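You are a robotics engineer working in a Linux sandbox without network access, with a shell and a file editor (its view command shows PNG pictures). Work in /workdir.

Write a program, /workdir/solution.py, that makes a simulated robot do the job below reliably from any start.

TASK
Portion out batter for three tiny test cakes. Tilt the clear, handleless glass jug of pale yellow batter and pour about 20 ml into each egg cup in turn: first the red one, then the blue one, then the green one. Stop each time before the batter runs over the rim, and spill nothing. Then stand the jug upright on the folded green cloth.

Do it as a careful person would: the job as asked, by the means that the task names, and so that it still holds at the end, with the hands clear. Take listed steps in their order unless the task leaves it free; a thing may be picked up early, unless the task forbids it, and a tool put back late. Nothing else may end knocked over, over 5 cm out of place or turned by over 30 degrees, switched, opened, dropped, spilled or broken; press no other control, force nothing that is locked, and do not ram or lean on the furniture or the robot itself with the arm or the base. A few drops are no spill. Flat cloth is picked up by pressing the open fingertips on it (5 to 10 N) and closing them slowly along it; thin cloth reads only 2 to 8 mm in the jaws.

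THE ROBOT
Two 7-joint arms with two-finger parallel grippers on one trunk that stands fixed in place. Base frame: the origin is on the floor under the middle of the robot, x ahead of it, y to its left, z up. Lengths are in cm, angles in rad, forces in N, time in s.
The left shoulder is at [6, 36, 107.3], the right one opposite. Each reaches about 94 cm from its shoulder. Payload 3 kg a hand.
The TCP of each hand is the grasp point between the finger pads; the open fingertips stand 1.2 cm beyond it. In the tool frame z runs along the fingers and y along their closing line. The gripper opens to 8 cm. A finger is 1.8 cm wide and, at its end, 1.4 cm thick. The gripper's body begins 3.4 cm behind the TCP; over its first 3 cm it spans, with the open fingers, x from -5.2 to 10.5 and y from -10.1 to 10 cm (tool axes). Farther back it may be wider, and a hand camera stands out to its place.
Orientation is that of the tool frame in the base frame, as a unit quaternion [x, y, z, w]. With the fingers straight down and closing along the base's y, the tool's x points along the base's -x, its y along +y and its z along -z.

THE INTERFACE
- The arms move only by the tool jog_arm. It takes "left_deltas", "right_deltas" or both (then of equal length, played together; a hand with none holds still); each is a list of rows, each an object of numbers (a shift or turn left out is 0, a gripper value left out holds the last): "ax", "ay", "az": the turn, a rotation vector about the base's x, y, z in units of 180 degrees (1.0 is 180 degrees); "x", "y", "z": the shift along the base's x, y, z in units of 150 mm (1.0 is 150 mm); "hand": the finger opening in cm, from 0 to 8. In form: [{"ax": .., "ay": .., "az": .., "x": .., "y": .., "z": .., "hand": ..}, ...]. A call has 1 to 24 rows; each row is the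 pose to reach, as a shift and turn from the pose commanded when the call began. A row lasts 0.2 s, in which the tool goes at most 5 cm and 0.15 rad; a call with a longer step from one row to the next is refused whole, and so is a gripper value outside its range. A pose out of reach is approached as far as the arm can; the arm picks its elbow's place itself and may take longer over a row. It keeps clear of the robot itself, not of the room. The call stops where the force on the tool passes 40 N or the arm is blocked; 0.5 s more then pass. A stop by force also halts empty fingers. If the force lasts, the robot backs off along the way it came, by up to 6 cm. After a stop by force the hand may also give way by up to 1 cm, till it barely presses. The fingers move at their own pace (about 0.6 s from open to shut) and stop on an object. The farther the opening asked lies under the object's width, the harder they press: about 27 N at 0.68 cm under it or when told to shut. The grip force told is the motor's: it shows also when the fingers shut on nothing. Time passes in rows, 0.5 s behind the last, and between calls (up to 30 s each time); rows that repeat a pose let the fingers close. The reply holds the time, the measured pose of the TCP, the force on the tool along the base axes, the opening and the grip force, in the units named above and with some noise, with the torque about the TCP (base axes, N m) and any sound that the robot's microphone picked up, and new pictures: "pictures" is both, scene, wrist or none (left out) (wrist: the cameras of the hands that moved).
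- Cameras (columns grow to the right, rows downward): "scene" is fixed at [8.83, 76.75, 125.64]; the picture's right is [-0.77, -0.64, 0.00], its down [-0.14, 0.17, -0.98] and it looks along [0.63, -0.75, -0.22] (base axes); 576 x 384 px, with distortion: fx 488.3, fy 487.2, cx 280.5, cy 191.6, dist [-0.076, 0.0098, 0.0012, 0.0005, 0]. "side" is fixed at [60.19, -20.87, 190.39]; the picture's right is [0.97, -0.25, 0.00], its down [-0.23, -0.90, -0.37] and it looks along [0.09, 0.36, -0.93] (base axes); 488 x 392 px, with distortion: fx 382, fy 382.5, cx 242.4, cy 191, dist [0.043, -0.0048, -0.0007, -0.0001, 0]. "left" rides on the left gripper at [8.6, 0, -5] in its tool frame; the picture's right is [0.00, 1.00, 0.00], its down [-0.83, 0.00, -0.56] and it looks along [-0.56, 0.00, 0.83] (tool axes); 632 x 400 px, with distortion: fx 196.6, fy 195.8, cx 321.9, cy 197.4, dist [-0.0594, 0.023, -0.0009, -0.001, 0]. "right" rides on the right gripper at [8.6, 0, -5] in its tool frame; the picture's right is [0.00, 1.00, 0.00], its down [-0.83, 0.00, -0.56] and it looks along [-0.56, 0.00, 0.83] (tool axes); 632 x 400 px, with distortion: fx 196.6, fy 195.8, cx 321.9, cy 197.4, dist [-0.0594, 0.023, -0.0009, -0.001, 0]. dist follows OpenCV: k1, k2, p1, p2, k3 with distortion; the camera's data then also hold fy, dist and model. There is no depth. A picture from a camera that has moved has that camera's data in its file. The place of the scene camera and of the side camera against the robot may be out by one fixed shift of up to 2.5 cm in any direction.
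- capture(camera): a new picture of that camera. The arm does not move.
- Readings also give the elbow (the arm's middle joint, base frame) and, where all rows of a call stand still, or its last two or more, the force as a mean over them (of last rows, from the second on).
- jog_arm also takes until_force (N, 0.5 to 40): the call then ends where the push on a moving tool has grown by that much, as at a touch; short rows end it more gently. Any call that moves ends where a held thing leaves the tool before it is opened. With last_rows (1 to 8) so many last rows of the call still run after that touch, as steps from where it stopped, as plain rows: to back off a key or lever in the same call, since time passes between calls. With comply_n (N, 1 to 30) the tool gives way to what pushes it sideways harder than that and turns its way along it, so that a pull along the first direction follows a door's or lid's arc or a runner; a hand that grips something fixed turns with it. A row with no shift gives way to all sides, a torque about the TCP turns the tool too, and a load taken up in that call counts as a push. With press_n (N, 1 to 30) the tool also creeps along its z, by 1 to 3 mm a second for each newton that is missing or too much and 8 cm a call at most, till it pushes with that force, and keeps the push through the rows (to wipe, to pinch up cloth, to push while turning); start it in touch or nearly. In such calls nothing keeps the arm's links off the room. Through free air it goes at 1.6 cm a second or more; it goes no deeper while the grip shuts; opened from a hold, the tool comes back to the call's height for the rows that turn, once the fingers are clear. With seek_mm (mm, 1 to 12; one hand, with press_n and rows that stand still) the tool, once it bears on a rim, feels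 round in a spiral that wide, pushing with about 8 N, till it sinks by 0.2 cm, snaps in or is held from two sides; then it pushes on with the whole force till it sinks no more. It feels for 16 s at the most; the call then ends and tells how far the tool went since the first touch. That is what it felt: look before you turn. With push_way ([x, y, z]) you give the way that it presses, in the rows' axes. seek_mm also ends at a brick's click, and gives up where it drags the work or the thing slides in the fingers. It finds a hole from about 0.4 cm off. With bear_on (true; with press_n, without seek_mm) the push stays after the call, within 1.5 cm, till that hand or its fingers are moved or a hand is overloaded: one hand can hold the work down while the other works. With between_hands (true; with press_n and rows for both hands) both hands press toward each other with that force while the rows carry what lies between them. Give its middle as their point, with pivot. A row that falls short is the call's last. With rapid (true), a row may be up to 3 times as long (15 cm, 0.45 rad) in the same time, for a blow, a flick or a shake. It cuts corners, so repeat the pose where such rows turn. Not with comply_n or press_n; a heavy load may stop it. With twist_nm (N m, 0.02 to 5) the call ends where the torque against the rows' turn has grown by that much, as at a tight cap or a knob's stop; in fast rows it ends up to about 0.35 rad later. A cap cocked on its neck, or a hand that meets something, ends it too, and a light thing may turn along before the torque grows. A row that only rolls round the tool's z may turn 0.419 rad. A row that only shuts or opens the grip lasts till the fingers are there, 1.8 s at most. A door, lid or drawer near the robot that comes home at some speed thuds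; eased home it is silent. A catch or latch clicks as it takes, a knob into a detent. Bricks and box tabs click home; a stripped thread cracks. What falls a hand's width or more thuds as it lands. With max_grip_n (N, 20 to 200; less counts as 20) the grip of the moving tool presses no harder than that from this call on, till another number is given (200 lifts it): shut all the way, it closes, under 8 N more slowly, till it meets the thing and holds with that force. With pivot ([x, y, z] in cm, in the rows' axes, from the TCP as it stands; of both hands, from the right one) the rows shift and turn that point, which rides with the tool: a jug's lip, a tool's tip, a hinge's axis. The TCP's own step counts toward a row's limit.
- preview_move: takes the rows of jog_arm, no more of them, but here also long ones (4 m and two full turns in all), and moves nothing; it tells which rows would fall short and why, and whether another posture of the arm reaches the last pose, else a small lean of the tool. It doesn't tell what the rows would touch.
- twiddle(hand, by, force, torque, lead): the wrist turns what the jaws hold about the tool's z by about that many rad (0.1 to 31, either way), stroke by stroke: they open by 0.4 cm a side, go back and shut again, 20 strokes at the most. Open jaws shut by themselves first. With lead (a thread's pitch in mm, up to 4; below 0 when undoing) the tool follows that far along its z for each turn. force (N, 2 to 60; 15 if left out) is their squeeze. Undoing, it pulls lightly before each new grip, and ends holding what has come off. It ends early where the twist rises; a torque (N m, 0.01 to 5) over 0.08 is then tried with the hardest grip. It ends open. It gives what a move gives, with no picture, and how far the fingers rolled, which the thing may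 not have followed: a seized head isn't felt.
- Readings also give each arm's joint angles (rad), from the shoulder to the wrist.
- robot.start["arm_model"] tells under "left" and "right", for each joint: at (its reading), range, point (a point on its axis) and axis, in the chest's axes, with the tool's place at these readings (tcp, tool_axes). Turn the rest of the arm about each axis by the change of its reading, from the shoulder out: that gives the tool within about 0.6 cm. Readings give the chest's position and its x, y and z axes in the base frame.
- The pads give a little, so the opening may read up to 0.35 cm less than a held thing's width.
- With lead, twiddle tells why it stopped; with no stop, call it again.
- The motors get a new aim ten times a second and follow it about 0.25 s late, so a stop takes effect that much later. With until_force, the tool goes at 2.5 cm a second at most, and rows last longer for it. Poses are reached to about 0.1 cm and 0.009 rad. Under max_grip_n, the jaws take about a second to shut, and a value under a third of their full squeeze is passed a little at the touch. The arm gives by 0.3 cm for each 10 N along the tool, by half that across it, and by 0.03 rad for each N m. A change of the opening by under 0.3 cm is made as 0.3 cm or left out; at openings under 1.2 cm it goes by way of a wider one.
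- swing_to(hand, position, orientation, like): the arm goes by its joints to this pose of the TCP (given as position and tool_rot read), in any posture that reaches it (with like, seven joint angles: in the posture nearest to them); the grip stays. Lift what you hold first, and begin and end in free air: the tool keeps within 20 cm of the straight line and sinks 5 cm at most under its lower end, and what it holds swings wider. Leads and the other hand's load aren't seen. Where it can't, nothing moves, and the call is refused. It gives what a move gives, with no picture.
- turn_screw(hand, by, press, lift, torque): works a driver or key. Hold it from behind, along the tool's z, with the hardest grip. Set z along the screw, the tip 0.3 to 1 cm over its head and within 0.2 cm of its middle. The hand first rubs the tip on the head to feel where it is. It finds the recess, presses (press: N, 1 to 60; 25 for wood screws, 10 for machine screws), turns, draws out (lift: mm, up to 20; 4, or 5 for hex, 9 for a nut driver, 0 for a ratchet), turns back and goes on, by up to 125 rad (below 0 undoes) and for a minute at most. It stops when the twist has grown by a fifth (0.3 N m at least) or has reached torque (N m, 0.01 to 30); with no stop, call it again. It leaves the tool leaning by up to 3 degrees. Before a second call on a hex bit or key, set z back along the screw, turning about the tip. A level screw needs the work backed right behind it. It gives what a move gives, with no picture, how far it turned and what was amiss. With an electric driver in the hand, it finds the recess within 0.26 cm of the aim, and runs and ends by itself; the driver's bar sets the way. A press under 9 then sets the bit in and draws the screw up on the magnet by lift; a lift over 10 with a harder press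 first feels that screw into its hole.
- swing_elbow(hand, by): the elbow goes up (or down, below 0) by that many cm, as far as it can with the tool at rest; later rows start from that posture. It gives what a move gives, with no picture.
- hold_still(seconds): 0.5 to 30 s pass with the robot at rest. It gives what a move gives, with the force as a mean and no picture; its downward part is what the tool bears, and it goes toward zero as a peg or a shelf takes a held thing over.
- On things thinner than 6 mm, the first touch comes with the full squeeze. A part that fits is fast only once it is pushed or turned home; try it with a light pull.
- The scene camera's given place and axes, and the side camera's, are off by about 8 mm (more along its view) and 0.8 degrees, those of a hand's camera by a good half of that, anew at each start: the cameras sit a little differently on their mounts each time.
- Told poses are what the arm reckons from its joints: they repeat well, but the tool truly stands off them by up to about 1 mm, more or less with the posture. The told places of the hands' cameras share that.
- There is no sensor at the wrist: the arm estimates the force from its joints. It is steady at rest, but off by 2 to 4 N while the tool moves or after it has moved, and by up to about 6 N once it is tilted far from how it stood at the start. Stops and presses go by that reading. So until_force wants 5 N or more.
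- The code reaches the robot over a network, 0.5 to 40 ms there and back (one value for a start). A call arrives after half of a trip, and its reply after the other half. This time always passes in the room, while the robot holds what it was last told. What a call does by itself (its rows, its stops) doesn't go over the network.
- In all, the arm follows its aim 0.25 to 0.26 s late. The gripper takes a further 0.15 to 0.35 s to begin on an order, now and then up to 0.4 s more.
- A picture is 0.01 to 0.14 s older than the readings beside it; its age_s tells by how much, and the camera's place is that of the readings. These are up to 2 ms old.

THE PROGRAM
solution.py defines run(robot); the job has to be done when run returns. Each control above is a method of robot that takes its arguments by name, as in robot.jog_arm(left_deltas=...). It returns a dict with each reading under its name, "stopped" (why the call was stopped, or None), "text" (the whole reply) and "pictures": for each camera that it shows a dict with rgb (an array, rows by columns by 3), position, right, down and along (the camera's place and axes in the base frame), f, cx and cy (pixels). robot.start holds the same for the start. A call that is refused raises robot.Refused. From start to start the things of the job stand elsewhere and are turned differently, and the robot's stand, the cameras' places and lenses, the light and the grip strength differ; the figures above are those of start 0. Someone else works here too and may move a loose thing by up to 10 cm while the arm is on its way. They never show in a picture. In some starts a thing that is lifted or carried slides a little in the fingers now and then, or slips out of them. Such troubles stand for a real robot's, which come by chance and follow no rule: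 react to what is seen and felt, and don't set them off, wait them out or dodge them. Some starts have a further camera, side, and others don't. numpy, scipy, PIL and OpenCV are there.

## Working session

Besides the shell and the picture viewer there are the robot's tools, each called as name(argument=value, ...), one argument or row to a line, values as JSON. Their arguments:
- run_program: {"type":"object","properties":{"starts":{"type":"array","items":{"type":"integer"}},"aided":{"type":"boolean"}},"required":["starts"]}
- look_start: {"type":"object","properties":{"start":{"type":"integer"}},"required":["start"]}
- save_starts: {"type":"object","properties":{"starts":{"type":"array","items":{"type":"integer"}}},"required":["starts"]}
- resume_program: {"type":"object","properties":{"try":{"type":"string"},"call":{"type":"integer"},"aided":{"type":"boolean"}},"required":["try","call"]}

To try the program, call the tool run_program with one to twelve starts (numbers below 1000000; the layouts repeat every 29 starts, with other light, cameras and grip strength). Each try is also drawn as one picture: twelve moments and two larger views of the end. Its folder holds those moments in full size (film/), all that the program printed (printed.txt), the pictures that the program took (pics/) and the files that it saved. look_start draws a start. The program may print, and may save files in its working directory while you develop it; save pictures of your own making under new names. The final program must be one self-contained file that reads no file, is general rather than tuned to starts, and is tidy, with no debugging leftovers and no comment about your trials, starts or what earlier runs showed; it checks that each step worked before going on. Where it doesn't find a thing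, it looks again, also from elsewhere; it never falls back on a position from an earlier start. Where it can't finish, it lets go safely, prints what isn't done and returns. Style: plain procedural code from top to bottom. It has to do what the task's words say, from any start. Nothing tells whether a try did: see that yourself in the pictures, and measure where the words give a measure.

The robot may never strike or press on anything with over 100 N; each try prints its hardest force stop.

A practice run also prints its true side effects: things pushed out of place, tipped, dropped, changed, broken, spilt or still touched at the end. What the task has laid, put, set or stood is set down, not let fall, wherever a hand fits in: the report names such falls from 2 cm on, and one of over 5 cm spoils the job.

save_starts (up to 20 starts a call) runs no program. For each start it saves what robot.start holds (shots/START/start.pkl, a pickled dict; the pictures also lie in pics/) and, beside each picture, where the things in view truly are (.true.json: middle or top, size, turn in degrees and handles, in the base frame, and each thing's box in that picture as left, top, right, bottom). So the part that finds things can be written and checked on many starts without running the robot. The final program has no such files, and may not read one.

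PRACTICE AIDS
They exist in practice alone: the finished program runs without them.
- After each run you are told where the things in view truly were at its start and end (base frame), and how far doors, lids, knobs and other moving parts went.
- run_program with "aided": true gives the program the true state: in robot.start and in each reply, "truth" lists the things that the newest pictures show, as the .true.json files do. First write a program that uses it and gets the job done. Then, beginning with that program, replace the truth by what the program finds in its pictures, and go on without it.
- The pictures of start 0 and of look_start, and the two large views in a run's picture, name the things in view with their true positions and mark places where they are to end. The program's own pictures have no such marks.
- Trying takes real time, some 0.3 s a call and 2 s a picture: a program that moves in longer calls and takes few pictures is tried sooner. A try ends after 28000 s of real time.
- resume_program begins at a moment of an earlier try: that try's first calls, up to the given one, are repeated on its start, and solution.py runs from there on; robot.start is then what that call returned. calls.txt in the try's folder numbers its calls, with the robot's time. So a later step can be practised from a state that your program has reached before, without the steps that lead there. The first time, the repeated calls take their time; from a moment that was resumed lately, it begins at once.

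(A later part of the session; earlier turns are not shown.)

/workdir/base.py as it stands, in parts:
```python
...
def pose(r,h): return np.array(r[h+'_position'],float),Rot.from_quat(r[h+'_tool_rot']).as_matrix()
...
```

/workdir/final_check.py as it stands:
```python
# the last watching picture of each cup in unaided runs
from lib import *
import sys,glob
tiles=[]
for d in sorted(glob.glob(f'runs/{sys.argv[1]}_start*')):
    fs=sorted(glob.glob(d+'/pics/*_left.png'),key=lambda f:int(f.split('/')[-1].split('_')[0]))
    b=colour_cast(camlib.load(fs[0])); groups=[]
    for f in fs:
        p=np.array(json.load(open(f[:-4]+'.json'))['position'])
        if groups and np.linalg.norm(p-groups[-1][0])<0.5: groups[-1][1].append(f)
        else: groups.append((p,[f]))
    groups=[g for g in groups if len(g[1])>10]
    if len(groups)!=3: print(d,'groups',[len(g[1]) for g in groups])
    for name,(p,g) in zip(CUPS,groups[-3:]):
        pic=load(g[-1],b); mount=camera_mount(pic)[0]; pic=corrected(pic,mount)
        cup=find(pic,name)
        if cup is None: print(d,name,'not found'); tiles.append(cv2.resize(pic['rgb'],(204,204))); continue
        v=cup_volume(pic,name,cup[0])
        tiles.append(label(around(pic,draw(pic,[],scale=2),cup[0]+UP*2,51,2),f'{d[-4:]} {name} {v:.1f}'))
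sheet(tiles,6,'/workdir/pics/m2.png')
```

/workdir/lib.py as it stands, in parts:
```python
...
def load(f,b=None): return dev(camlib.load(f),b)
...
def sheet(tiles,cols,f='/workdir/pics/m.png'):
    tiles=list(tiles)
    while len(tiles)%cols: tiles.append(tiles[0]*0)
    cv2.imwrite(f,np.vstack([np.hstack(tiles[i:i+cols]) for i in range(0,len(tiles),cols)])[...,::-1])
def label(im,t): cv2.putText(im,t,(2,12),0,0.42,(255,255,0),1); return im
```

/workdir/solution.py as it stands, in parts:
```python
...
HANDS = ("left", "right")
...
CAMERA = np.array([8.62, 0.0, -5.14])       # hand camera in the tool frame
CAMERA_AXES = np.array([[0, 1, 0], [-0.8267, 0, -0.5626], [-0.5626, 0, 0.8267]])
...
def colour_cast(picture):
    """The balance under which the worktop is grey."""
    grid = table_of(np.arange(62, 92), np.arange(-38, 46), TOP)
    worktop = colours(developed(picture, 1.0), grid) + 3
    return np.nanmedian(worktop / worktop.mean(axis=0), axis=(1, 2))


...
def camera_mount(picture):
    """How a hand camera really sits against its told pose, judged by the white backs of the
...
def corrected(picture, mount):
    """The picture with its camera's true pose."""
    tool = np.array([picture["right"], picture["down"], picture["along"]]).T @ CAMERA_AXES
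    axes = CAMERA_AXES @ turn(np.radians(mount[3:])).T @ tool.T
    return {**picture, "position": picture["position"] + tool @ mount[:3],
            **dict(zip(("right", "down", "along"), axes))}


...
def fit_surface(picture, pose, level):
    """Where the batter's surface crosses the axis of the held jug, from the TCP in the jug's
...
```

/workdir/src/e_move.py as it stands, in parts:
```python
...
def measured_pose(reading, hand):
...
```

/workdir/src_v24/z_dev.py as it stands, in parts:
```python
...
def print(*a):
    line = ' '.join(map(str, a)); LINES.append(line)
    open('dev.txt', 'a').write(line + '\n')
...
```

run_program(
  starts=[1019,1020,1021,1022,1023,1024,1025,1026,1027,1028,1029,1046],
)

```text
start 1019: the program ran to its end; ended at 278 s after 292 calls; force stops 0; side effects: none; picture: runs/033_start1019/film.png
truly, at the start (base frame, cm): jug of waffle batter middle [71.5, 1.0, 97.0], turned -10.0 degrees; egg cup middle [61.5, 3.9, 93.1], turned 165.0 degrees; egg cup middle [84.0, -21.0, 93.1], turned 90.0 degrees; egg cup middle [70.9, -32.5, 93.1], turned 100.0 degrees; folded cleaning cloth middle [77.9, 36.3, 91.8], turned 31.0 degrees
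truly, at the end (base frame, cm): jug of waffle batter middle [77.5, 36.2, 98.6], turned -47.0 degrees; egg cup middle [61.5, 3.9, 93.1], turned 165.0 degrees; egg cup middle [84.0, -21.0, 93.1], turned 90.0 degrees; egg cup middle [70.9, -32.5, 93.1], turned 100.0 degrees; folded cleaning cloth middle [77.9, 36.3, 91.8], turned 31.0 degrees; hob power key middle [64.4, -53.0, 91.6], slid to -0.0 (shut 0.0, open 0.2); hob minus key middle [64.4, -57.0, 91.6], slid to -0.0 (shut 0.0, open 0.2); air fryer timer dial middle [83.3, 59.5, 112.9], turned to 0.0 degrees (shut 0.0, open 270.0); hob plus key middle [64.4, -61.0, 91.6], slid to -0.0 (shut 0.0, open 0.2); air fryer temperature dial middle [83.3, 68.5, 112.9], turned to 0.0 degrees (shut 0.0, open 270.0)
truly, parts that move: air fryer timer dial turns from 0 (shut) to 270 (open) degrees: 0 at the start, 0 to 0 on the way, 0 at the end; air fryer temperature dial turns from 0 (shut) to 270 (open) degrees: 0 at the start, 0 to 0 on the way, 0 at the end; hob power key slides from 0 (shut) to 2 (open) mm: -0 at the start, -0 to -0 on the way, -0 at the end; hob minus key slides from 0 (shut) to 2 (open) mm: -0 at the start, -0 to -0 on the way, -0 at the end; hob plus key slides from 0 (shut) to 2 (open) mm: -0 at the start, -0 to -0 on the way, -0 at the end; hob one zone key slides from 0 (shut) to 2 (open) mm: -0 at the start, -0 to -0 on the way, -0 at the end; hob two zone key slides from 0 (shut) to 2 (open) mm: -0 at the start, -0 to -0 on the way, -0 at the end; top tableware drawer slides from 0 (shut) to 450 (open) mm: 0 at the start, 0 to 0 on the way, 0 at the end
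The red cup holds about 17 ml.
The blue cup holds about 18 ml.
The green cup holds about 18 ml.
The jug stands on the cloth.

start 1020: the program ran to its end; ended at 216 s after 255 calls; force stops 0; side effects: none; picture: runs/033_start1020/film.png
truly, at the start (base frame, cm): jug of waffle batter middle [69.3, 2.0, 97.0], turned 23.0 degrees; egg cup middle [65.4, -9.9, 93.1], turned 1.0 degrees; egg cup middle [83.2, -14.0, 93.1], turned -121.0 degrees; egg cup middle [70.0, -21.4, 93.1], turned 158.0 degrees; folded cleaning cloth middle [74.2, 24.6, 91.8], turned 38.0 degrees; hob power key middle [64.4, -48.0, 91.6], slid to -0.0 (shut 0.0, open 0.2); hob minus key middle [64.4, -52.0, 91.6], slid to -0.0 (shut 0.0, open 0.2); hob plus key middle [64.4, -56.0, 91.6], slid to -0.0 (shut 0.0, open 0.2); hob one zone key middle [64.4, -62.0, 91.6], slid to -0.0 (shut 0.0, open 0.2)
truly, at the end (base frame, cm): jug of waffle batter middle [74.0, 25.4, 98.6], turned 4.0 degrees; egg cup middle [65.4, -9.9, 93.1], turned 1.0 degrees; egg cup middle [83.2, -14.0, 93.1], turned -121.0 degrees; egg cup middle [70.0, -21.4, 93.1], turned 158.0 degrees; folded cleaning cloth middle [74.2, 24.6, 91.8], turned 38.0 degrees; hob power key middle [64.4, -48.0, 91.6], slid to -0.0 (shut 0.0, open 0.2); hob minus key middle [64.4, -52.0, 91.6], slid to -0.0 (shut 0.0, open 0.2); hob plus key middle [64.4, -56.0, 91.6], slid to -0.0 (shut 0.0, open 0.2); air fryer timer dial middle [83.3, 64.5, 112.9], turned to 0.0 degrees (shut 0.0, open 270.0)
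truly, parts that move: hob power key slides from 0 (shut) to 2 (open) mm: -0 at the start, -0 to -0 on the way, -0 at the end; hob minus key slides from 0 (shut) to 2 (open) mm: -0 at the start, -0 to -0 on the way, -0 at the end; hob plus key slides from 0 (shut) to 2 (open) mm: -0 at the start, -0 to -0 on the way, -0 at the end; hob one zone key slides from 0 (shut) to 2 (open) mm: -0 at the start, -0 to -0 on the way, -0 at the end; air fryer timer dial turns from 0 (shut) to 270 (open) degrees: 0 at the start, 0 to 0 on the way, 0 at the end; hob two zone key slides from 0 (shut) to 2 (open) mm: -0 at the start, -0 to -0 on the way, -0 at the end; hob three zone key slides from 0 (shut) to 2 (open) mm: -0 at the start, -0 to -0 on the way, -0 at the end; top tableware drawer slides from 0 (shut) to 450 (open) mm: 0 at the start, 0 to 0 on the way, 0 at the end
The red cup holds about 17 ml.
The blue cup holds about 17 ml.
The green cup holds about 18 ml.
The jug stands on the cloth.

start 1021: the program ran to its end; ended at 274 s after 292 calls; force stops 0; side effects: none; picture: runs/033_start1021/film.png
truly, at the start (base frame, cm): jug of waffle batter middle [63.0, 3.6, 97.0], turned -55.0 degrees; egg cup middle [65.3, -19.8, 93.1], turned 140.0 degrees; egg cup middle [83.5, -21.8, 93.1], turned -14.0 degrees; egg cup middle [71.0, -36.1, 93.1], turned 171.0 degrees; folded cleaning cloth middle [81.7, 36.2, 91.8], turned -139.0 degrees; hob power key middle [64.4, -58.0, 91.6], slid to -0.0 (shut 0.0, open 0.2); hob minus key middle [64.4, -62.0, 91.6], slid to -0.0 (shut 0.0, open 0.2)
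truly, at the end (base frame, cm): jug of waffle batter middle [81.4, 35.5, 98.6], turned 0.0 degrees; egg cup middle [65.3, -19.8, 93.1], turned 140.0 degrees; egg cup middle [83.5, -21.8, 93.1], turned -14.0 degrees; egg cup middle [71.0, -36.1, 93.1], turned 171.0 degrees; folded cleaning cloth middle [81.7, 36.2, 91.8], turned -139.0 degrees; air fryer timer dial middle [83.3, 54.5, 112.9], turned to 0.0 degrees (shut 0.0, open 270.0); hob power key middle [64.4, -58.0, 91.6], slid to -0.0 (shut 0.0, open 0.2); hob minus key middle [64.4, -62.0, 91.6], slid to -0.0 (shut 0.0, open 0.2); air fryer temperature dial middle [83.3, 63.5, 112.9], turned to 0.0 degrees (shut 0.0, open 270.0); hob plus key middle [64.4, -66.0, 91.6], slid to -0.0 (shut 0.0, open 0.2); hob one zone key middle [64.4, -72.0, 91.6], slid to -0.0 (shut 0.0, open 0.2)
truly, parts that move: hob power key slides from 0 (shut) to 2 (open) mm: -0 at the start, -0 to -0 on the way, -0 at the end; hob minus key slides from 0 (shut) to 2 (open) mm: -0 at the start, -0 to -0 on the way, -0 at the end; air fryer timer dial turns from 0 (shut) to 270 (open) degrees: 0 at the start, 0 to 0 on the way, 0 at the end; air fryer temperature dial turns from 0 (shut) to 270 (open) degrees: 0 at the start, 0 to 0 on the way, 0 at the end; hob plus key slides from 0 (shut) to 2 (open) mm: -0 at the start, -0 to -0 on the way, -0 at the end; hob one zone key slides from 0 (shut) to 2 (open) mm: -0 at the start, -0 to -0 on the way, -0 at the end; top tableware drawer slides from 0 (shut) to 450 (open) mm: 0 at the start, 0 to 0 on the way, 0 at the end; hob two zone key slides from 0 (shut) to 2 (open) mm: -0 at the start, -0 to -0 on the way, -0 at the end
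The red cup holds about 17 ml.
The blue cup holds about 18 ml.
The green cup holds about 19 ml.
The jug stands on the cloth.

start 1022: the program ran to its end; ended at 379 s after 392 calls; force stops 0; side effects: none; picture: runs/033_start1022/film.png
truly, at the start (base frame, cm): jug of waffle batter middle [71.4, 2.4, 97.0], turned -89.0 degrees; egg cup middle [70.8, -11.9, 93.1], turned 91.0 degrees; egg cup middle [78.2, -19.6, 93.1], turned 18.0 degrees; egg cup middle [61.7, -24.1, 93.1], turned 15.0 degrees; folded cleaning cloth middle [79.5, 39.1, 91.8], turned -84.0 degrees; hob power key middle [64.4, -48.0, 91.6], slid to -0.0 (shut 0.0, open 0.2)
truly, at the end (base frame, cm): jug of waffle batter middle [79.5, 38.7, 98.6], turned -51.0 degrees; egg cup middle [70.8, -11.9, 93.1], turned 91.0 degrees; egg cup middle [78.2, -19.6, 93.1], turned 18.0 degrees; egg cup middle [61.7, -24.1, 93.1], turned 15.0 degrees; folded cleaning cloth middle [79.5, 39.1, 91.8], turned -84.0 degrees; hob power key middle [64.4, -48.0, 91.6], slid to -0.0 (shut 0.0, open 0.2); hob minus key middle [64.4, -52.0, 91.6], slid to -0.0 (shut 0.0, open 0.2); hob plus key middle [64.4, -56.0, 91.6], slid to -0.0 (shut 0.0, open 0.2); air fryer timer dial middle [83.3, 64.5, 112.9], turned to 0.0 degrees (shut 0.0, open 270.0)
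truly, parts that move: hob power key slides from 0 (shut) to 2 (open) mm: -0 at the start, -0 to -0 on the way, -0 at the end; air fryer timer dial turns from 0 (shut) to 270 (open) degrees: 0 at the start, 0 to 0 on the way, 0 at the end; hob minus key slides from 0 (shut) to 2 (open) mm: -0 at the start, -0 to -0 on the way, -0 at the end; hob plus key slides from 0 (shut) to 2 (open) mm: -0 at the start, -0 to -0 on the way, -0 at the end; hob one zone key slides from 0 (shut) to 2 (open) mm: -0 at the start, -0 to -0 on the way, -0 at the end; hob two zone key slides from 0 (shut) to 2 (open) mm: -0 at the start, -0 to -0 on the way, -0 at the end; hob three zone key slides from 0 (shut) to 2 (open) mm: -0 at the start, -0 to -0 on the way, -0 at the end; top tableware drawer slides from 0 (shut) to 450 (open) mm: 0 at the start, 0 to 0 on the way, 0 at the end
The red cup holds about 18 ml.
The blue cup holds about 18 ml.
The green cup holds about 18 ml.
The jug stands on the cloth.

start 1023: the program ran to its end; ended at 247 s after 321 calls; force stops 0; side effects: none; picture: runs/033_start1023/film.png
truly, at the start (base frame, cm): jug of waffle batter middle [61.5, 3.2, 97.0], turned 58.0 degrees; egg cup middle [57.8, -14.4, 93.1], turned 46.0 degrees; egg cup middle [71.8, -27.1, 93.1], turned -163.0 degrees; egg cup middle [60.5, -30.7, 93.1], turned 156.0 degrees; folded cleaning cloth middle [64.2, 34.8, 91.8], turned 96.0 degrees; air fryer timer dial middle [78.3, 54.5, 112.9], turned to 0.0 degrees (shut 0.0, open 270.0); pepper jar middle [90.5, 26.5, 96.5], turned -70.0 degrees; marjoram jar middle [91.5, 32.0, 96.5], turned -70.0 degrees; paprika jar middle [90.0, 37.5, 96.5], turned -70.0 degrees; kitchen roll middle [98.0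, 10.0, 102.5], turned -90.0 degrees
truly, at the end (base frame, cm): jug of waffle batter middle [63.5, 35.5, 98.6], turned 54.0 degrees; egg cup middle [57.8, -14.4, 93.1], turned 46.0 degrees; egg cup middle [71.8, -27.1, 93.1], turned -163.0 degrees; egg cup middle [60.5, -30.7, 93.1], turned 156.0 degrees; folded cleaning cloth middle [64.2, 34.8, 91.8], turned 96.0 degrees; air fryer timer dial middle [78.3, 54.5, 112.9], turned to 0.0 degrees (shut 0.0, open 270.0); air fryer temperature dial middle [78.3, 63.5, 112.9], turned to 0.0 degrees (shut 0.0, open 270.0); hob power key middle [59.4, -58.0, 91.6], slid to -0.0 (shut 0.0, open 0.2); hob minus key middle [59.4, -62.0, 91.6], slid to -0.0 (shut 0.0, open 0.2); air fryer basket middle [84.7, 59.0, 99.3], slid to 0.0 (shut 0.0, open 17.0); paprika jar middle [90.0, 37.5, 96.5], turned -70.0 degrees
truly, parts that move: air fryer timer dial turns from 0 (shut) to 270 (open) degrees: 0 at the start, 0 to 0 on the way, 0 at the end; air fryer temperature dial turns from 0 (shut) to 270 (open) degrees: 0 at the start, 0 to 0 on the way, 0 at the end; air fryer basket slides from 0 (shut) to 170 (open) mm: 0 at the start, 0 to 0 on the way, 0 at the end; hob power key slides from 0 (shut) to 2 (open) mm: -0 at the start, -0 to -0 on the way, -0 at the end; hob minus key slides from 0 (shut) to 2 (open) mm: -0 at the start, -0 to -0 on the way, -0 at the end; hob plus key slides from 0 (shut) to 2 (open) mm: -0 at the start, -0 to -0 on the way, -0 at the end; hob one zone key slides from 0 (shut) to 2 (open) mm: -0 at the start, -0 to -0 on the way, -0 at the end; top tableware drawer slides from 0 (shut) to 450 (open) mm: 0 at the start, 0 to 0 on the way, 0 at the end
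The red cup holds about 18 ml.
The blue cup holds about 18 ml.
The green cup holds about 17 ml.
The jug stands on the cloth.

start 1024: the program ran to its end; ended at 282 s after 314 calls; force stops 0; side effects: none; picture: runs/033_start1024/film.png
truly, at the start (base frame, cm): jug of waffle batter middle [68.8, 11.1, 97.0], turned -132.0 degrees; egg cup middle [72.4, -8.0, 93.1], turned -130.0 degrees; egg cup middle [86.3, -20.0, 93.1], turned -50.0 degrees; egg cup middle [72.4, -31.0, 93.1], turned -149.0 degrees; folded cleaning cloth middle [80.6, 42.4, 91.8], turned -38.0 degrees
truly, at the end (base frame, cm): jug of waffle batter middle [80.4, 42.2, 98.6], turned -134.0 degrees; egg cup middle [72.4, -8.0, 93.1], turned -130.0 degrees; egg cup middle [86.3, -20.0, 93.1], turned -50.0 degrees; egg cup middle [72.4, -31.0, 93.1], turned -149.0 degrees; folded cleaning cloth middle [80.6, 42.4, 91.8], turned -38.0 degrees; air fryer timer dial middle [88.3, 59.5, 112.9], turned to 0.0 degrees (shut 0.0, open 270.0)
truly, parts that move: air fryer timer dial turns from 0 (shut) to 270 (open) degrees: 0 at the start, 0 to 0 on the way, 0 at the end; hob power key slides from 0 (shut) to 2 (open) mm: -0 at the start, -0 to -0 on the way, -0 at the end; hob minus key slides from 0 (shut) to 2 (open) mm: -0 at the start, -0 to -0 on the way, -0 at the end; hob plus key slides from 0 (shut) to 2 (open) mm: -0 at the start, -0 to -0 on the way, -0 at the end; hob one zone key slides from 0 (shut) to 2 (open) mm: -0 at the start, -0 to -0 on the way, -0 at the end; top tableware drawer slides from 0 (shut) to 450 (open) mm: 0 at the start, 0 to 0 on the way, 0 at the end; top hob drawer slides from 0 (shut) to 450 (open) mm: 0 at the start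, 0 to 0 on the way, 0 at the end; hob two zone key slides from 0 (shut) to 2 (open) mm: -0 at the start, -0 to -0 on the way, -0 at the end
The red cup holds about 18 ml.
The blue cup holds about 18 ml.
The green cup holds about 19 ml.
The jug stands on the cloth.

start 1025: the program ran to its end; ended at 307 s after 335 calls; force stops 0; side effects: none; picture: runs/033_start1025/film.png
truly, at the start (base frame, cm): jug of waffle batter middle [68.4, 11.5, 97.0], turned -5.0 degrees; egg cup middle [65.9, -13.0, 93.1], turned 166.0 degrees; egg cup middle [70.2, -25.1, 93.1], turned 136.0 degrees; egg cup middle [64.2, -32.4, 93.1], turned -92.0 degrees; folded cleaning cloth middle [70.8, 37.2, 91.8], turned -22.0 degrees; hob power key middle [59.4, -53.0, 91.6], slid to -0.0 (shut 0.0, open 0.2); hob minus key middle [59.4, -57.0, 91.6], slid to -0.0 (shut 0.0, open 0.2)
truly, at the end (base frame, cm): jug of waffle batter middle [70.5, 36.3, 98.6], turned 4.0 degrees; egg cup middle [65.9, -13.0, 93.1], turned 167.0 degrees; egg cup middle [70.2, -25.1, 93.1], turned 136.0 degrees; egg cup middle [64.2, -32.4, 93.1], turned -92.0 degrees; folded cleaning cloth middle [70.8, 37.2, 91.8], turned -22.0 degrees; air fryer timer dial middle [78.3, 59.5, 112.9], turned to 0.0 degrees (shut 0.0, open 270.0); hob power key middle [59.4, -53.0, 91.6], slid to -0.0 (shut 0.0, open 0.2); hob minus key middle [59.4, -57.0, 91.6], slid to -0.0 (shut 0.0, open 0.2); air fryer temperature dial middle [78.3, 68.5, 112.9], turned to 0.0 degrees (shut 0.0, open 270.0); paprika jar middle [90.0, 42.5, 96.5], turned -70.0 degrees; air fryer basket middle [84.7, 64.0, 99.3], slid to 0.0 (shut 0.0, open 17.0); pepper jar middle [90.5, 31.5, 96.5], turned -70.0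 degrees; marjoram jar middle [91.5, 37.0, 96.5], turned -70.0 degrees
truly, parts that move: hob power key slides from 0 (shut) to 2 (open) mm: -0 at the start, -0 to -0 on the way, -0 at the end; hob minus key slides from 0 (shut) to 2 (open) mm: -0 at the start, -0 to -0 on the way, -0 at the end; air fryer timer dial turns from 0 (shut) to 270 (open) degrees: 0 at the start, 0 to 0 on the way, 0 at the end; air fryer temperature dial turns from 0 (shut) to 270 (open) degrees: 0 at the start, 0 to 0 on the way, 0 at the end; air fryer basket slides from 0 (shut) to 170 (open) mm: 0 at the start, 0 to 0 on the way, 0 at the end; hob plus key slides from 0 (shut) to 2 (open) mm: -0 at the start, -0 to -0 on the way, -0 at the end; hob one zone key slides from 0 (shut) to 2 (open) mm: -0 at the start, -0 to -0 on the way, -0 at the end; hob two zone key slides from 0 (shut) to 2 (open) mm: -0 at the start, -0 to -0 on the way, -0 at the end
The red cup holds about 19 ml.
The blue cup holds about 18 ml.
The green cup holds about 19 ml.
The jug stands on the cloth.

start 1026: the program ran to its end; ended at 369 s after 377 calls; force stops 0; side effects: none; picture: runs/033_start1026/film.png
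truly, at the start (base frame, cm): jug of waffle batter middle [59.9, 13.0, 97.0], turned -177.0 degrees; egg cup middle [58.8, -12.8, 93.1], turned -14.0 degrees; egg cup middle [75.8, -19.1, 93.1], turned -17.0 degrees; egg cup middle [62.0, -24.2, 93.1], turned 144.0 degrees; folded cleaning cloth middle [76.4, 27.0, 91.8], turned 89.0 degrees; hob power key middle [59.4, -48.0, 91.6], slid to -0.0 (shut 0.0, open 0.2); hob minus key middle [59.4, -52.0, 91.6], slid to -0.0 (shut 0.0, open 0.2); hob plus key middle [59.4, -56.0, 91.6], slid to -0.0 (shut 0.0, open 0.2); pepper jar middle [90.5, 36.5, 96.5], turned -70.0 degrees
truly, at the end (base frame, cm): jug of waffle batter middle [75.8, 26.4, 98.6], turned -146.0 degrees; egg cup middle [58.8, -12.8, 93.1], turned -14.0 degrees; egg cup middle [75.8, -19.1, 93.1], turned -17.0 degrees; egg cup middle [62.0, -24.2, 93.1], turned 144.0 degrees; folded cleaning cloth middle [76.4, 27.0, 91.8], turned 89.0 degrees; hob power key middle [59.4, -48.0, 91.6], slid to -0.0 (shut 0.0, open 0.2); hob minus key middle [59.4, -52.0, 91.6], slid to -0.0 (shut 0.0, open 0.2); hob plus key middle [59.4, -56.0, 91.6], slid to -0.0 (shut 0.0, open 0.2); air fryer timer dial middle [78.3, 64.5, 112.9], turned to 0.0 degrees (shut 0.0, open 270.0); air fryer temperature dial middle [78.3, 73.5, 112.9], turned to 0.0 degrees (shut 0.0, open 270.0); pepper jar middle [90.5, 36.5, 96.5], turned -70.0 degrees; paprika jar middle [90.0, 47.5, 96.5], turned -70.0 degrees; marjoram jar middle [91.5, 42.0, 96.5], turned -70.0 degrees
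truly, parts that move: hob power key slides from 0 (shut) to 2 (open) mm: -0 at the start, -0 to -0 on the way, -0 at the end; hob minus key slides from 0 (shut) to 2 (open) mm: -0 at the start, -0 to -0 on the way, -0 at the end; hob plus key slides from 0 (shut) to 2 (open) mm: -0 at the start, -0 to -0 on the way, -0 at the end; air fryer timer dial turns from 0 (shut) to 270 (open) degrees: 0 at the start, 0 to 0 on the way, 0 at the end; air fryer temperature dial turns from 0 (shut) to 270 (open) degrees: 0 at the start, 0 to 0 on the way, 0 at the end; hob one zone key slides from 0 (shut) to 2 (open) mm: -0 at the start, -0 to -0 on the way, -0 at the end; hob two zone key slides from 0 (shut) to 2 (open) mm: -0 at the start, -0 to -0 on the way, -0 at the end; hob three zone key slides from 0 (shut) to 2 (open) mm: -0 at the start, -0 to -0 on the way, -0 at the end
The red cup holds about 18 ml.
The blue cup holds about 18 ml.
The green cup holds about 18 ml.
The jug stands on the cloth.

start 1027: the program ran to its end; ended at 256 s after 344 calls; force stops 0; side effects: none; picture: runs/033_start1027/film.png
truly, at the start (base frame, cm): jug of waffle batter middle [76.5, 5.9, 97.0], turned -74.0 degrees; egg cup middle [63.7, 8.3, 93.1], turned 85.0 degrees; egg cup middle [80.2, -19.6, 93.1], turned -175.0 degrees; egg cup middle [65.5, -22.7, 93.1], turned -117.0 degrees; folded cleaning cloth middle [66.0, 26.1, 91.8], turned -116.0 degrees; hob power key middle [64.4, -48.0, 91.6], slid to -0.0 (shut 0.0, open 0.2); hob minus key middle [64.4, -52.0, 91.6], slid to -0.0 (shut 0.0, open 0.2)
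truly, at the end (base frame, cm): jug of waffle batter middle [65.3, 26.7, 98.6], turned -38.0 degrees; egg cup middle [63.7, 8.3, 93.1], turned 85.0 degrees; egg cup middle [80.2, -19.6, 93.1], turned -175.0 degrees; egg cup middle [65.5, -22.7, 93.1], turned -117.0 degrees; folded cleaning cloth middle [66.0, 26.1, 91.8], turned -116.0 degrees; hob power key middle [64.4, -48.0, 91.6], slid to -0.0 (shut 0.0, open 0.2); hob minus key middle [64.4, -52.0, 91.6], slid to -0.0 (shut 0.0, open 0.2); hob plus key middle [64.4, -56.0, 91.6], slid to -0.0 (shut 0.0, open 0.2); air fryer timer dial middle [83.3, 64.5, 112.9], turned to 0.0 degrees (shut 0.0, open 270.0)
truly, parts that move: hob power key slides from 0 (shut) to 2 (open) mm: -0 at the start, -0 to -0 on the way, -0 at the end; hob minus key slides from 0 (shut) to 2 (open) mm: -0 at the start, -0 to -0 on the way, -0 at the end; air fryer timer dial turns from 0 (shut) to 270 (open) degrees: 0 at the start, 0 to 0 on the way, 0 at the end; hob plus key slides from 0 (shut) to 2 (open) mm: -0 at the start, -0 to -0 on the way, -0 at the end; hob one zone key slides from 0 (shut) to 2 (open) mm: -0 at the start, -0 to -0 on the way, -0 at the end; hob two zone key slides from 0 (shut) to 2 (open) mm: -0 at the start, -0 to -0 on the way, -0 at the end; hob three zone key slides from 0 (shut) to 2 (open) mm: -0 at the start, -0 to -0 on the way, -0 at the end; top tableware drawer slides from 0 (shut) to 450 (open) mm: 0 at the start, 0 to 0 on the way, 0 at the end
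The red cup holds about 18 ml.
The blue cup holds about 18 ml.
The green cup holds about 17 ml.
The jug stands on the cloth.

start 1028: the program ran to its end; ended at 265 s after 290 calls; force stops 0; side effects: none; picture: runs/033_start1028/film.png
truly, at the start (base frame, cm): jug of waffle batter middle [75.5, 9.8, 97.0], turned 90.0 degrees; egg cup middle [70.8, -12.1, 93.1], turned -178.0 degrees; egg cup middle [83.4, -23.0, 93.1], turned -28.0 degrees; egg cup middle [70.3, -25.9, 93.1], turned -135.0 degrees; folded cleaning cloth middle [79.0, 25.4, 91.8], turned 20.0 degrees
truly, at the end (base frame, cm): jug of waffle batter middle [78.2, 24.5, 98.6], turned 80.0 degrees; egg cup middle [70.8, -12.1, 93.1], turned -178.0 degrees; egg cup middle [83.4, -23.0, 93.1], turned -28.0 degrees; egg cup middle [70.3, -25.9, 93.1], turned -135.0 degrees; folded cleaning cloth middle [79.0, 25.4, 91.8], turned 20.0 degrees; hob power key middle [69.4, -53.0, 91.6], slid to -0.0 (shut 0.0, open 0.2); hob minus key middle [69.4, -57.0, 91.6], slid to -0.0 (shut 0.0, open 0.2); air fryer timer dial middle [88.3, 59.5, 112.9], turned to 0.0 degrees (shut 0.0, open 270.0); hob one zone key middle [69.4, -67.0, 91.6], slid to -0.0 (shut 0.0, open 0.2)
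truly, parts that move: air fryer timer dial turns from 0 (shut) to 270 (open) degrees: 0 at the start, 0 to 0 on the way, 0 at the end; hob power key slides from 0 (shut) to 2 (open) mm: -0 at the start, -0 to -0 on the way, -0 at the end; hob minus key slides from 0 (shut) to 2 (open) mm: -0 at the start, -0 to -0 on the way, -0 at the end; hob plus key slides from 0 (shut) to 2 (open) mm: -0 at the start, -0 to -0 on the way, -0 at the end; hob one zone key slides from 0 (shut) to 2 (open) mm: -0 at the start, -0 to -0 on the way, -0 at the end; top tableware drawer slides from 0 (shut) to 450 (open) mm: 0 at the start, 0 to 0 on the way, 0 at the end; top hob drawer slides from 0 (shut) to 450 (open) mm: 0 at the start, 0 to 0 on the way, 0 at the end; hob two zone key slides from 0 (shut) to 2 (open) mm: -0 at the start, -0 to -0 on the way, -0 at the end
The red cup holds about 17 ml.
The blue cup holds about 18 ml.
The green cup holds about 19 ml.
The jug stands on the cloth.

start 1029: the program ran to its end; ended at 375 s after 433 calls; force stops 0; side effects: none; picture: runs/033_start1029/film.png
truly, at the start (base frame, cm): jug of waffle batter middle [75.0, 4.8, 97.0], turned 155.0 degrees; egg cup middle [62.2, 8.2, 93.1], turned -17.0 degrees; egg cup middle [81.9, -18.5, 93.1], turned -152.0 degrees; egg cup middle [65.1, -27.9, 93.1], turned -169.0 degrees; folded cleaning cloth middle [80.0, 38.9, 91.8], turned 84.0 degrees; hob power key middle [64.4, -48.0, 91.6], slid to -0.0 (shut 0.0, open 0.2)
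truly, at the end (base frame, cm): jug of waffle batter middle [79.8, 38.8, 98.6], turned 140.0 degrees; egg cup middle [62.2, 8.2, 93.1], turned -17.0 degrees; egg cup middle [81.9, -18.5, 93.1], turned -152.0 degrees; egg cup middle [65.1, -27.9, 93.1], turned -169.0 degrees; folded cleaning cloth middle [80.0, 38.9, 91.8], turned 84.0 degrees; hob power key middle [64.4, -48.0, 91.6], slid to -0.0 (shut 0.0, open 0.2); hob minus key middle [64.4, -52.0, 91.6], slid to -0.0 (shut 0.0, open 0.2); hob plus key middle [64.4, -56.0, 91.6], slid to -0.0 (shut 0.0, open 0.2); air fryer timer dial middle [83.3, 64.5, 112.9], turned to 0.0 degrees (shut 0.0, open 270.0)
truly, parts that move: hob power key slides from 0 (shut) to 2 (open) mm: -0 at the start, -0 to -0 on the way, -0 at the end; air fryer timer dial turns from 0 (shut) to 270 (open) degrees: 0 at the start, 0 to 0 on the way, 0 at the end; hob minus key slides from 0 (shut) to 2 (open) mm: -0 at the start, -0 to -0 on the way, -0 at the end; hob plus key slides from 0 (shut) to 2 (open) mm: -0 at the start, -0 to -0 on the way, -0 at the end; hob one zone key slides from 0 (shut) to 2 (open) mm: -0 at the start, -0 to -0 on the way, -0 at the end; hob two zone key slides from 0 (shut) to 2 (open) mm: -0 at the start, -0 to -0 on the way, -0 at the end; hob three zone key slides from 0 (shut) to 2 (open) mm: -0 at the start, -0 to -0 on the way, -0 at the end; top tableware drawer slides from 0 (shut) to 450 (open) mm: 0 at the start, 0 to 0 on the way, 0 at the end
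The red cup holds about 19 ml.
The blue cup holds about 17 ml.
The green cup holds about 18 ml.
The jug stands on the cloth.

start 1046: the program ran to its end; ended at 306 s after 360 calls; force stops 0; side effects: none; picture: runs/033_start1046/film.png
truly, at the start (base frame, cm): jug of waffle batter middle [78.6, 14.4, 97.0], turned 92.0 degrees; egg cup middle [61.4, 11.4, 93.1], turned -44.0 degrees; egg cup middle [78.6, -21.6, 93.1], turned -115.0 degrees; egg cup middle [69.9, -27.4, 93.1], turned -41.0 degrees; folded cleaning cloth middle [73.7, 46.4, 91.8], turned -119.0 degrees; pepper jar middle [95.5, 36.5, 96.5], turned -70.0 degrees; air fryer timer dial middle [83.3, 64.5, 112.9], turned to 0.0 degrees (shut 0.0, open 270.0); marjoram jar middle [96.5, 42.0, 96.5], turned -70.0 degrees; hob power key middle [64.4, -48.0, 91.6], slid to -0.0 (shut 0.0, open 0.2)
truly, at the end (base frame, cm): jug of waffle batter middle [73.6, 45.6, 98.6], turned 110.0 degrees; egg cup middle [61.4, 11.4, 93.1], turned -44.0 degrees; egg cup middle [78.6, -21.6, 93.1], turned -115.0 degrees; egg cup middle [69.9, -27.4, 93.1], turned -41.0 degrees; folded cleaning cloth middle [73.7, 46.4, 91.8], turned -119.0 degrees; hob power key middle [64.4, -48.0, 91.6], slid to -0.0 (shut 0.0, open 0.2); hob minus key middle [64.4, -52.0, 91.6], slid to -0.0 (shut 0.0, open 0.2); hob plus key middle [64.4, -56.0, 91.6], slid to -0.0 (shut 0.0, open 0.2); air fryer timer dial middle [83.3, 64.5, 112.9], turned to 0.0 degrees (shut 0.0, open 270.0)
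truly, parts that move: air fryer timer dial turns from 0 (shut) to 270 (open) degrees: 0 at the start, 0 to 0 on the way, 0 at the end; hob power key slides from 0 (shut) to 2 (open) mm: -0 at the start, -0 to -0 on the way, -0 at the end; hob minus key slides from 0 (shut) to 2 (open) mm: -0 at the start, -0 to -0 on the way, -0 at the end; hob plus key slides from 0 (shut) to 2 (open) mm: -0 at the start, -0 to -0 on the way, -0 at the end; hob one zone key slides from 0 (shut) to 2 (open) mm: -0 at the start, -0 to -0 on the way, -0 at the end; hob two zone key slides from 0 (shut) to 2 (open) mm: -0 at the start, -0 to -0 on the way, -0 at the end; hob three zone key slides from 0 (shut) to 2 (open) mm: -0 at the start, -0 to -0 on the way, -0 at the end; top tableware drawer slides from 0 (shut) to 450 (open) mm: 0 at the start, 0 to 0 on the way, 0 at the end
The red cup holds about 18 ml.
The blue cup holds about 18 ml.
The green cup holds about 18 ml.
The jug stands on the cloth.
```

```bash
cd /workdir; cmp solution.py solution_v33.py && echo same; python3 final_check.py 033 2>&1 | tail -8
cat > t40.py <<'EOF'
# how the jug sat in the right hand through each try, and the end scenes
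from lib import *
import glob,sys
from multiprocessing import Pool
exec(open('/workdir/src/e_move.py').read())
num=lambda f:int(f.split('/')[-1].split('_')[0])
def pose_of(raw):
    tool=np.array([raw["right"],raw["down"],raw["along"]]).T@CAMERA_AXES
    return measured_pose({'h_tool_rot':Rotation.from_matrix(tool).as_quat(),'h_position':raw['position']-tool@CAMERA},'h')
def one(d):
    out=[]
    for h in HANDS:
        fs=sorted(glob.glob(d+f'/pics/*_{h}.png'),key=num); b=colour_cast(camlib.load(fs[0])); m,s=camera_mount(load(fs[2],b)); lastp=None
        for f in fs[3:]:
            raw=load(f,b); pose=pose_of(raw)
            if pose[2]>118 or (h=='left' and abs(pose[4]-12)<1): continue
            c,s=fit_surface(corrected(raw,m),pose,6.0)
            if s>0.33 and c[2]<2.4: out.append((num(f),f"{'|' if pose[2]<97.6 else ''}{h[0]}{c[0]:.1f}/{c[2]:.1f}"+(f'({s:.2f})' if s<0.5 else '')))
    return d[-4:]+' '+' '.join(o[1] for o in sorted(out))
if __name__=='__main__':
    with Pool(2) as P:
        for o in P.map(one,sorted(glob.glob(f'runs/{sys.argv[1]}_start*'))): print(o)
    tiles=[label(cv2.resize(cv2.imread(d+'/film.png')[600:1000,20:620,::-1],(390,260)),d[-4:]) for d in sorted(glob.glob(f'runs/{sys.argv[1]}_start*'))]
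    sheet(tiles,3)
EOF
python3 t40.py 033
```

```text
same
1019 |r0.2/0.8 r0.2/0.8 r0.2/0.8 r0.2/0.8 r0.2/0.8 r0.2/0.8 r-0.3/0.9 r-0.4/0.9 r-0.9/1.0 r-0.9/1.0 r-1.4/1.0 r-1.3/1.0 |l-1.5/0.8 l-1.5/0.8 l-1.5/0.8 l-1.5/0.8 l-1.5/0.8 l-1.5/0.8
1020 |r0.7/0.8 r0.7/0.8 r0.7/0.8 r0.7/0.8 r0.7/0.8 r0.7/0.8 r0.2/0.8 r0.2/0.8 r-0.3/0.8 r-0.3/0.8 r-0.9/0.9 r-0.8/0.9
1021 |r-0.1/0.8 r-0.2/0.8 r-0.2/0.8 r-0.1/0.8 r-0.2/0.8 r-0.1/0.7 r-0.7/0.8 r-0.7/0.8 r-1.2/0.8 r-1.2/0.9 r-1.8/0.9 r-1.6/0.9 |l-1.7/0.9 l-1.6/0.9 l-1.6/0.9 l-1.6/0.9 l-1.6/0.9 l-1.7/1.0
1022 |r-0.0/0.8 r-3.3/0.6 |r0.1/0.8 r0.1/0.8 r-6.7/0.4 |r0.1/0.9 r0.1/0.9 r0.1/0.9 r0.1/0.9 r0.1/0.8 r0.1/0.8 r-0.4/0.8 r-0.5/0.8 r-1.2/1.2 r-1.5/1.5 r-2.1/1.6 r-1.9/1.6 |l-1.7/0.8 |l-1.6/0.8 l-1.6/0.8 l-1.6/0.8 l-1.6/0.8 l-1.6/0.8 l-1.6/0.8
1023 |r0.4/0.8 r0.4/0.8 r0.4/0.8 r0.4/0.8 r0.4/0.8 r0.3/0.9 r-0.1/0.9 r-0.1/0.9 r-0.8/1.2 r-0.8/1.2 r-1.6/2.0 r-1.3/1.9
1024 |r0.3/0.8 r0.3/0.8 r0.3/0.8 r0.3/0.8 r0.3/0.8 r0.3/0.9 r-0.3/1.2 r-0.3/1.2 r-0.8/1.2 r-1.0/1.4 r-1.5/1.4 r-1.5/1.4 |l-1.4/0.9 l-1.4/0.9 l-1.4/0.9 l-1.4/0.9 l-1.4/0.9 l-1.4/0.9
1025 |r0.2/0.8 r0.2/0.8 r0.2/0.8 r0.2/0.8 r0.2/0.8 r0.2/0.7 r-0.4/1.1 r-0.4/1.1 r-1.0/1.1 r-1.0/1.2 r-1.6/1.2 r-1.6/1.2 |l-1.4/0.8 l-1.4/0.8 l-6.4/0.6 |l-1.4/0.9 l-1.4/0.9 l-1.4/0.9 l-1.4/0.9 l-1.4/0.9 l-1.4/0.9
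1026 |r1.3/0.8 r-2.1/0.8 |r1.3/0.8 r-0.6/0.8 |r1.3/0.8 r1.3/0.8 r1.3/0.8 r1.3/0.8 r1.3/0.8 r1.3/0.8 r0.8/1.2 r0.8/1.2 r0.3/1.2 r0.3/1.2 r-0.6/1.3 r-0.5/1.3 |l-0.2/0.8 l-0.2/0.8 l-6.6/0.5 |l-0.1/0.9 l-0.1/0.8 l-0.1/0.8 l-0.1/0.8 l-0.1/0.8 l-0.0/0.8
1027 |r0.7/0.7 r0.7/0.7 r0.7/0.7 r0.7/0.7 r0.7/0.7 r0.7/0.7 r0.1/0.9 r0.1/0.9 r-0.5/1.0 r-0.5/1.4 r-1.0/1.8 r-0.8/1.8
1028 |r0.8/0.7 r0.8/0.7 r0.8/0.7 r0.8/0.7 r0.8/0.7 r0.7/0.7 r0.2/0.7 r0.2/0.7 r-0.2/0.7 r-0.2/0.7 r-0.8/0.8 r-0.7/0.8 |l-0.6/0.8 l-0.6/0.8 l-0.6/0.8 l-0.6/0.8 l-0.6/0.8 l-0.6/0.8
1029 |r1.1/0.7 r1.1/0.7 r1.1/0.7 r1.1/0.7 r1.1/0.7 r1.0/0.9 r0.4/1.3 r0.3/1.3 r-0.2/1.3 r-0.4/1.8 r-0.4/1.8 r-0.7/1.8 |r0.1/0.9 r0.1/0.9 r0.1/0.9 r0.1/0.9 r0.1/0.9 r-0.3/1.1 r-0.8/1.1 r-0.8/1.2 |l-0.4/0.7 l-0.4/0.7 l-0.4/0.7 l-0.4/0.7 l-0.4/0.7 l-0.6/0.8
1046 |r1.2/0.7 r1.2/0.7 r1.2/0.7 r1.2/0.7 r1.2/0.7 r1.1/0.7 r0.6/0.7 r0.6/0.7 r0.1/0.8 r0.1/0.8 r-0.5/0.8 r-0.3/0.8 |l-0.4/0.8 l-0.4/0.8 l-0.4/0.8 l-0.5/0.9 l-0.4/0.8 l-0.4/0.8
```

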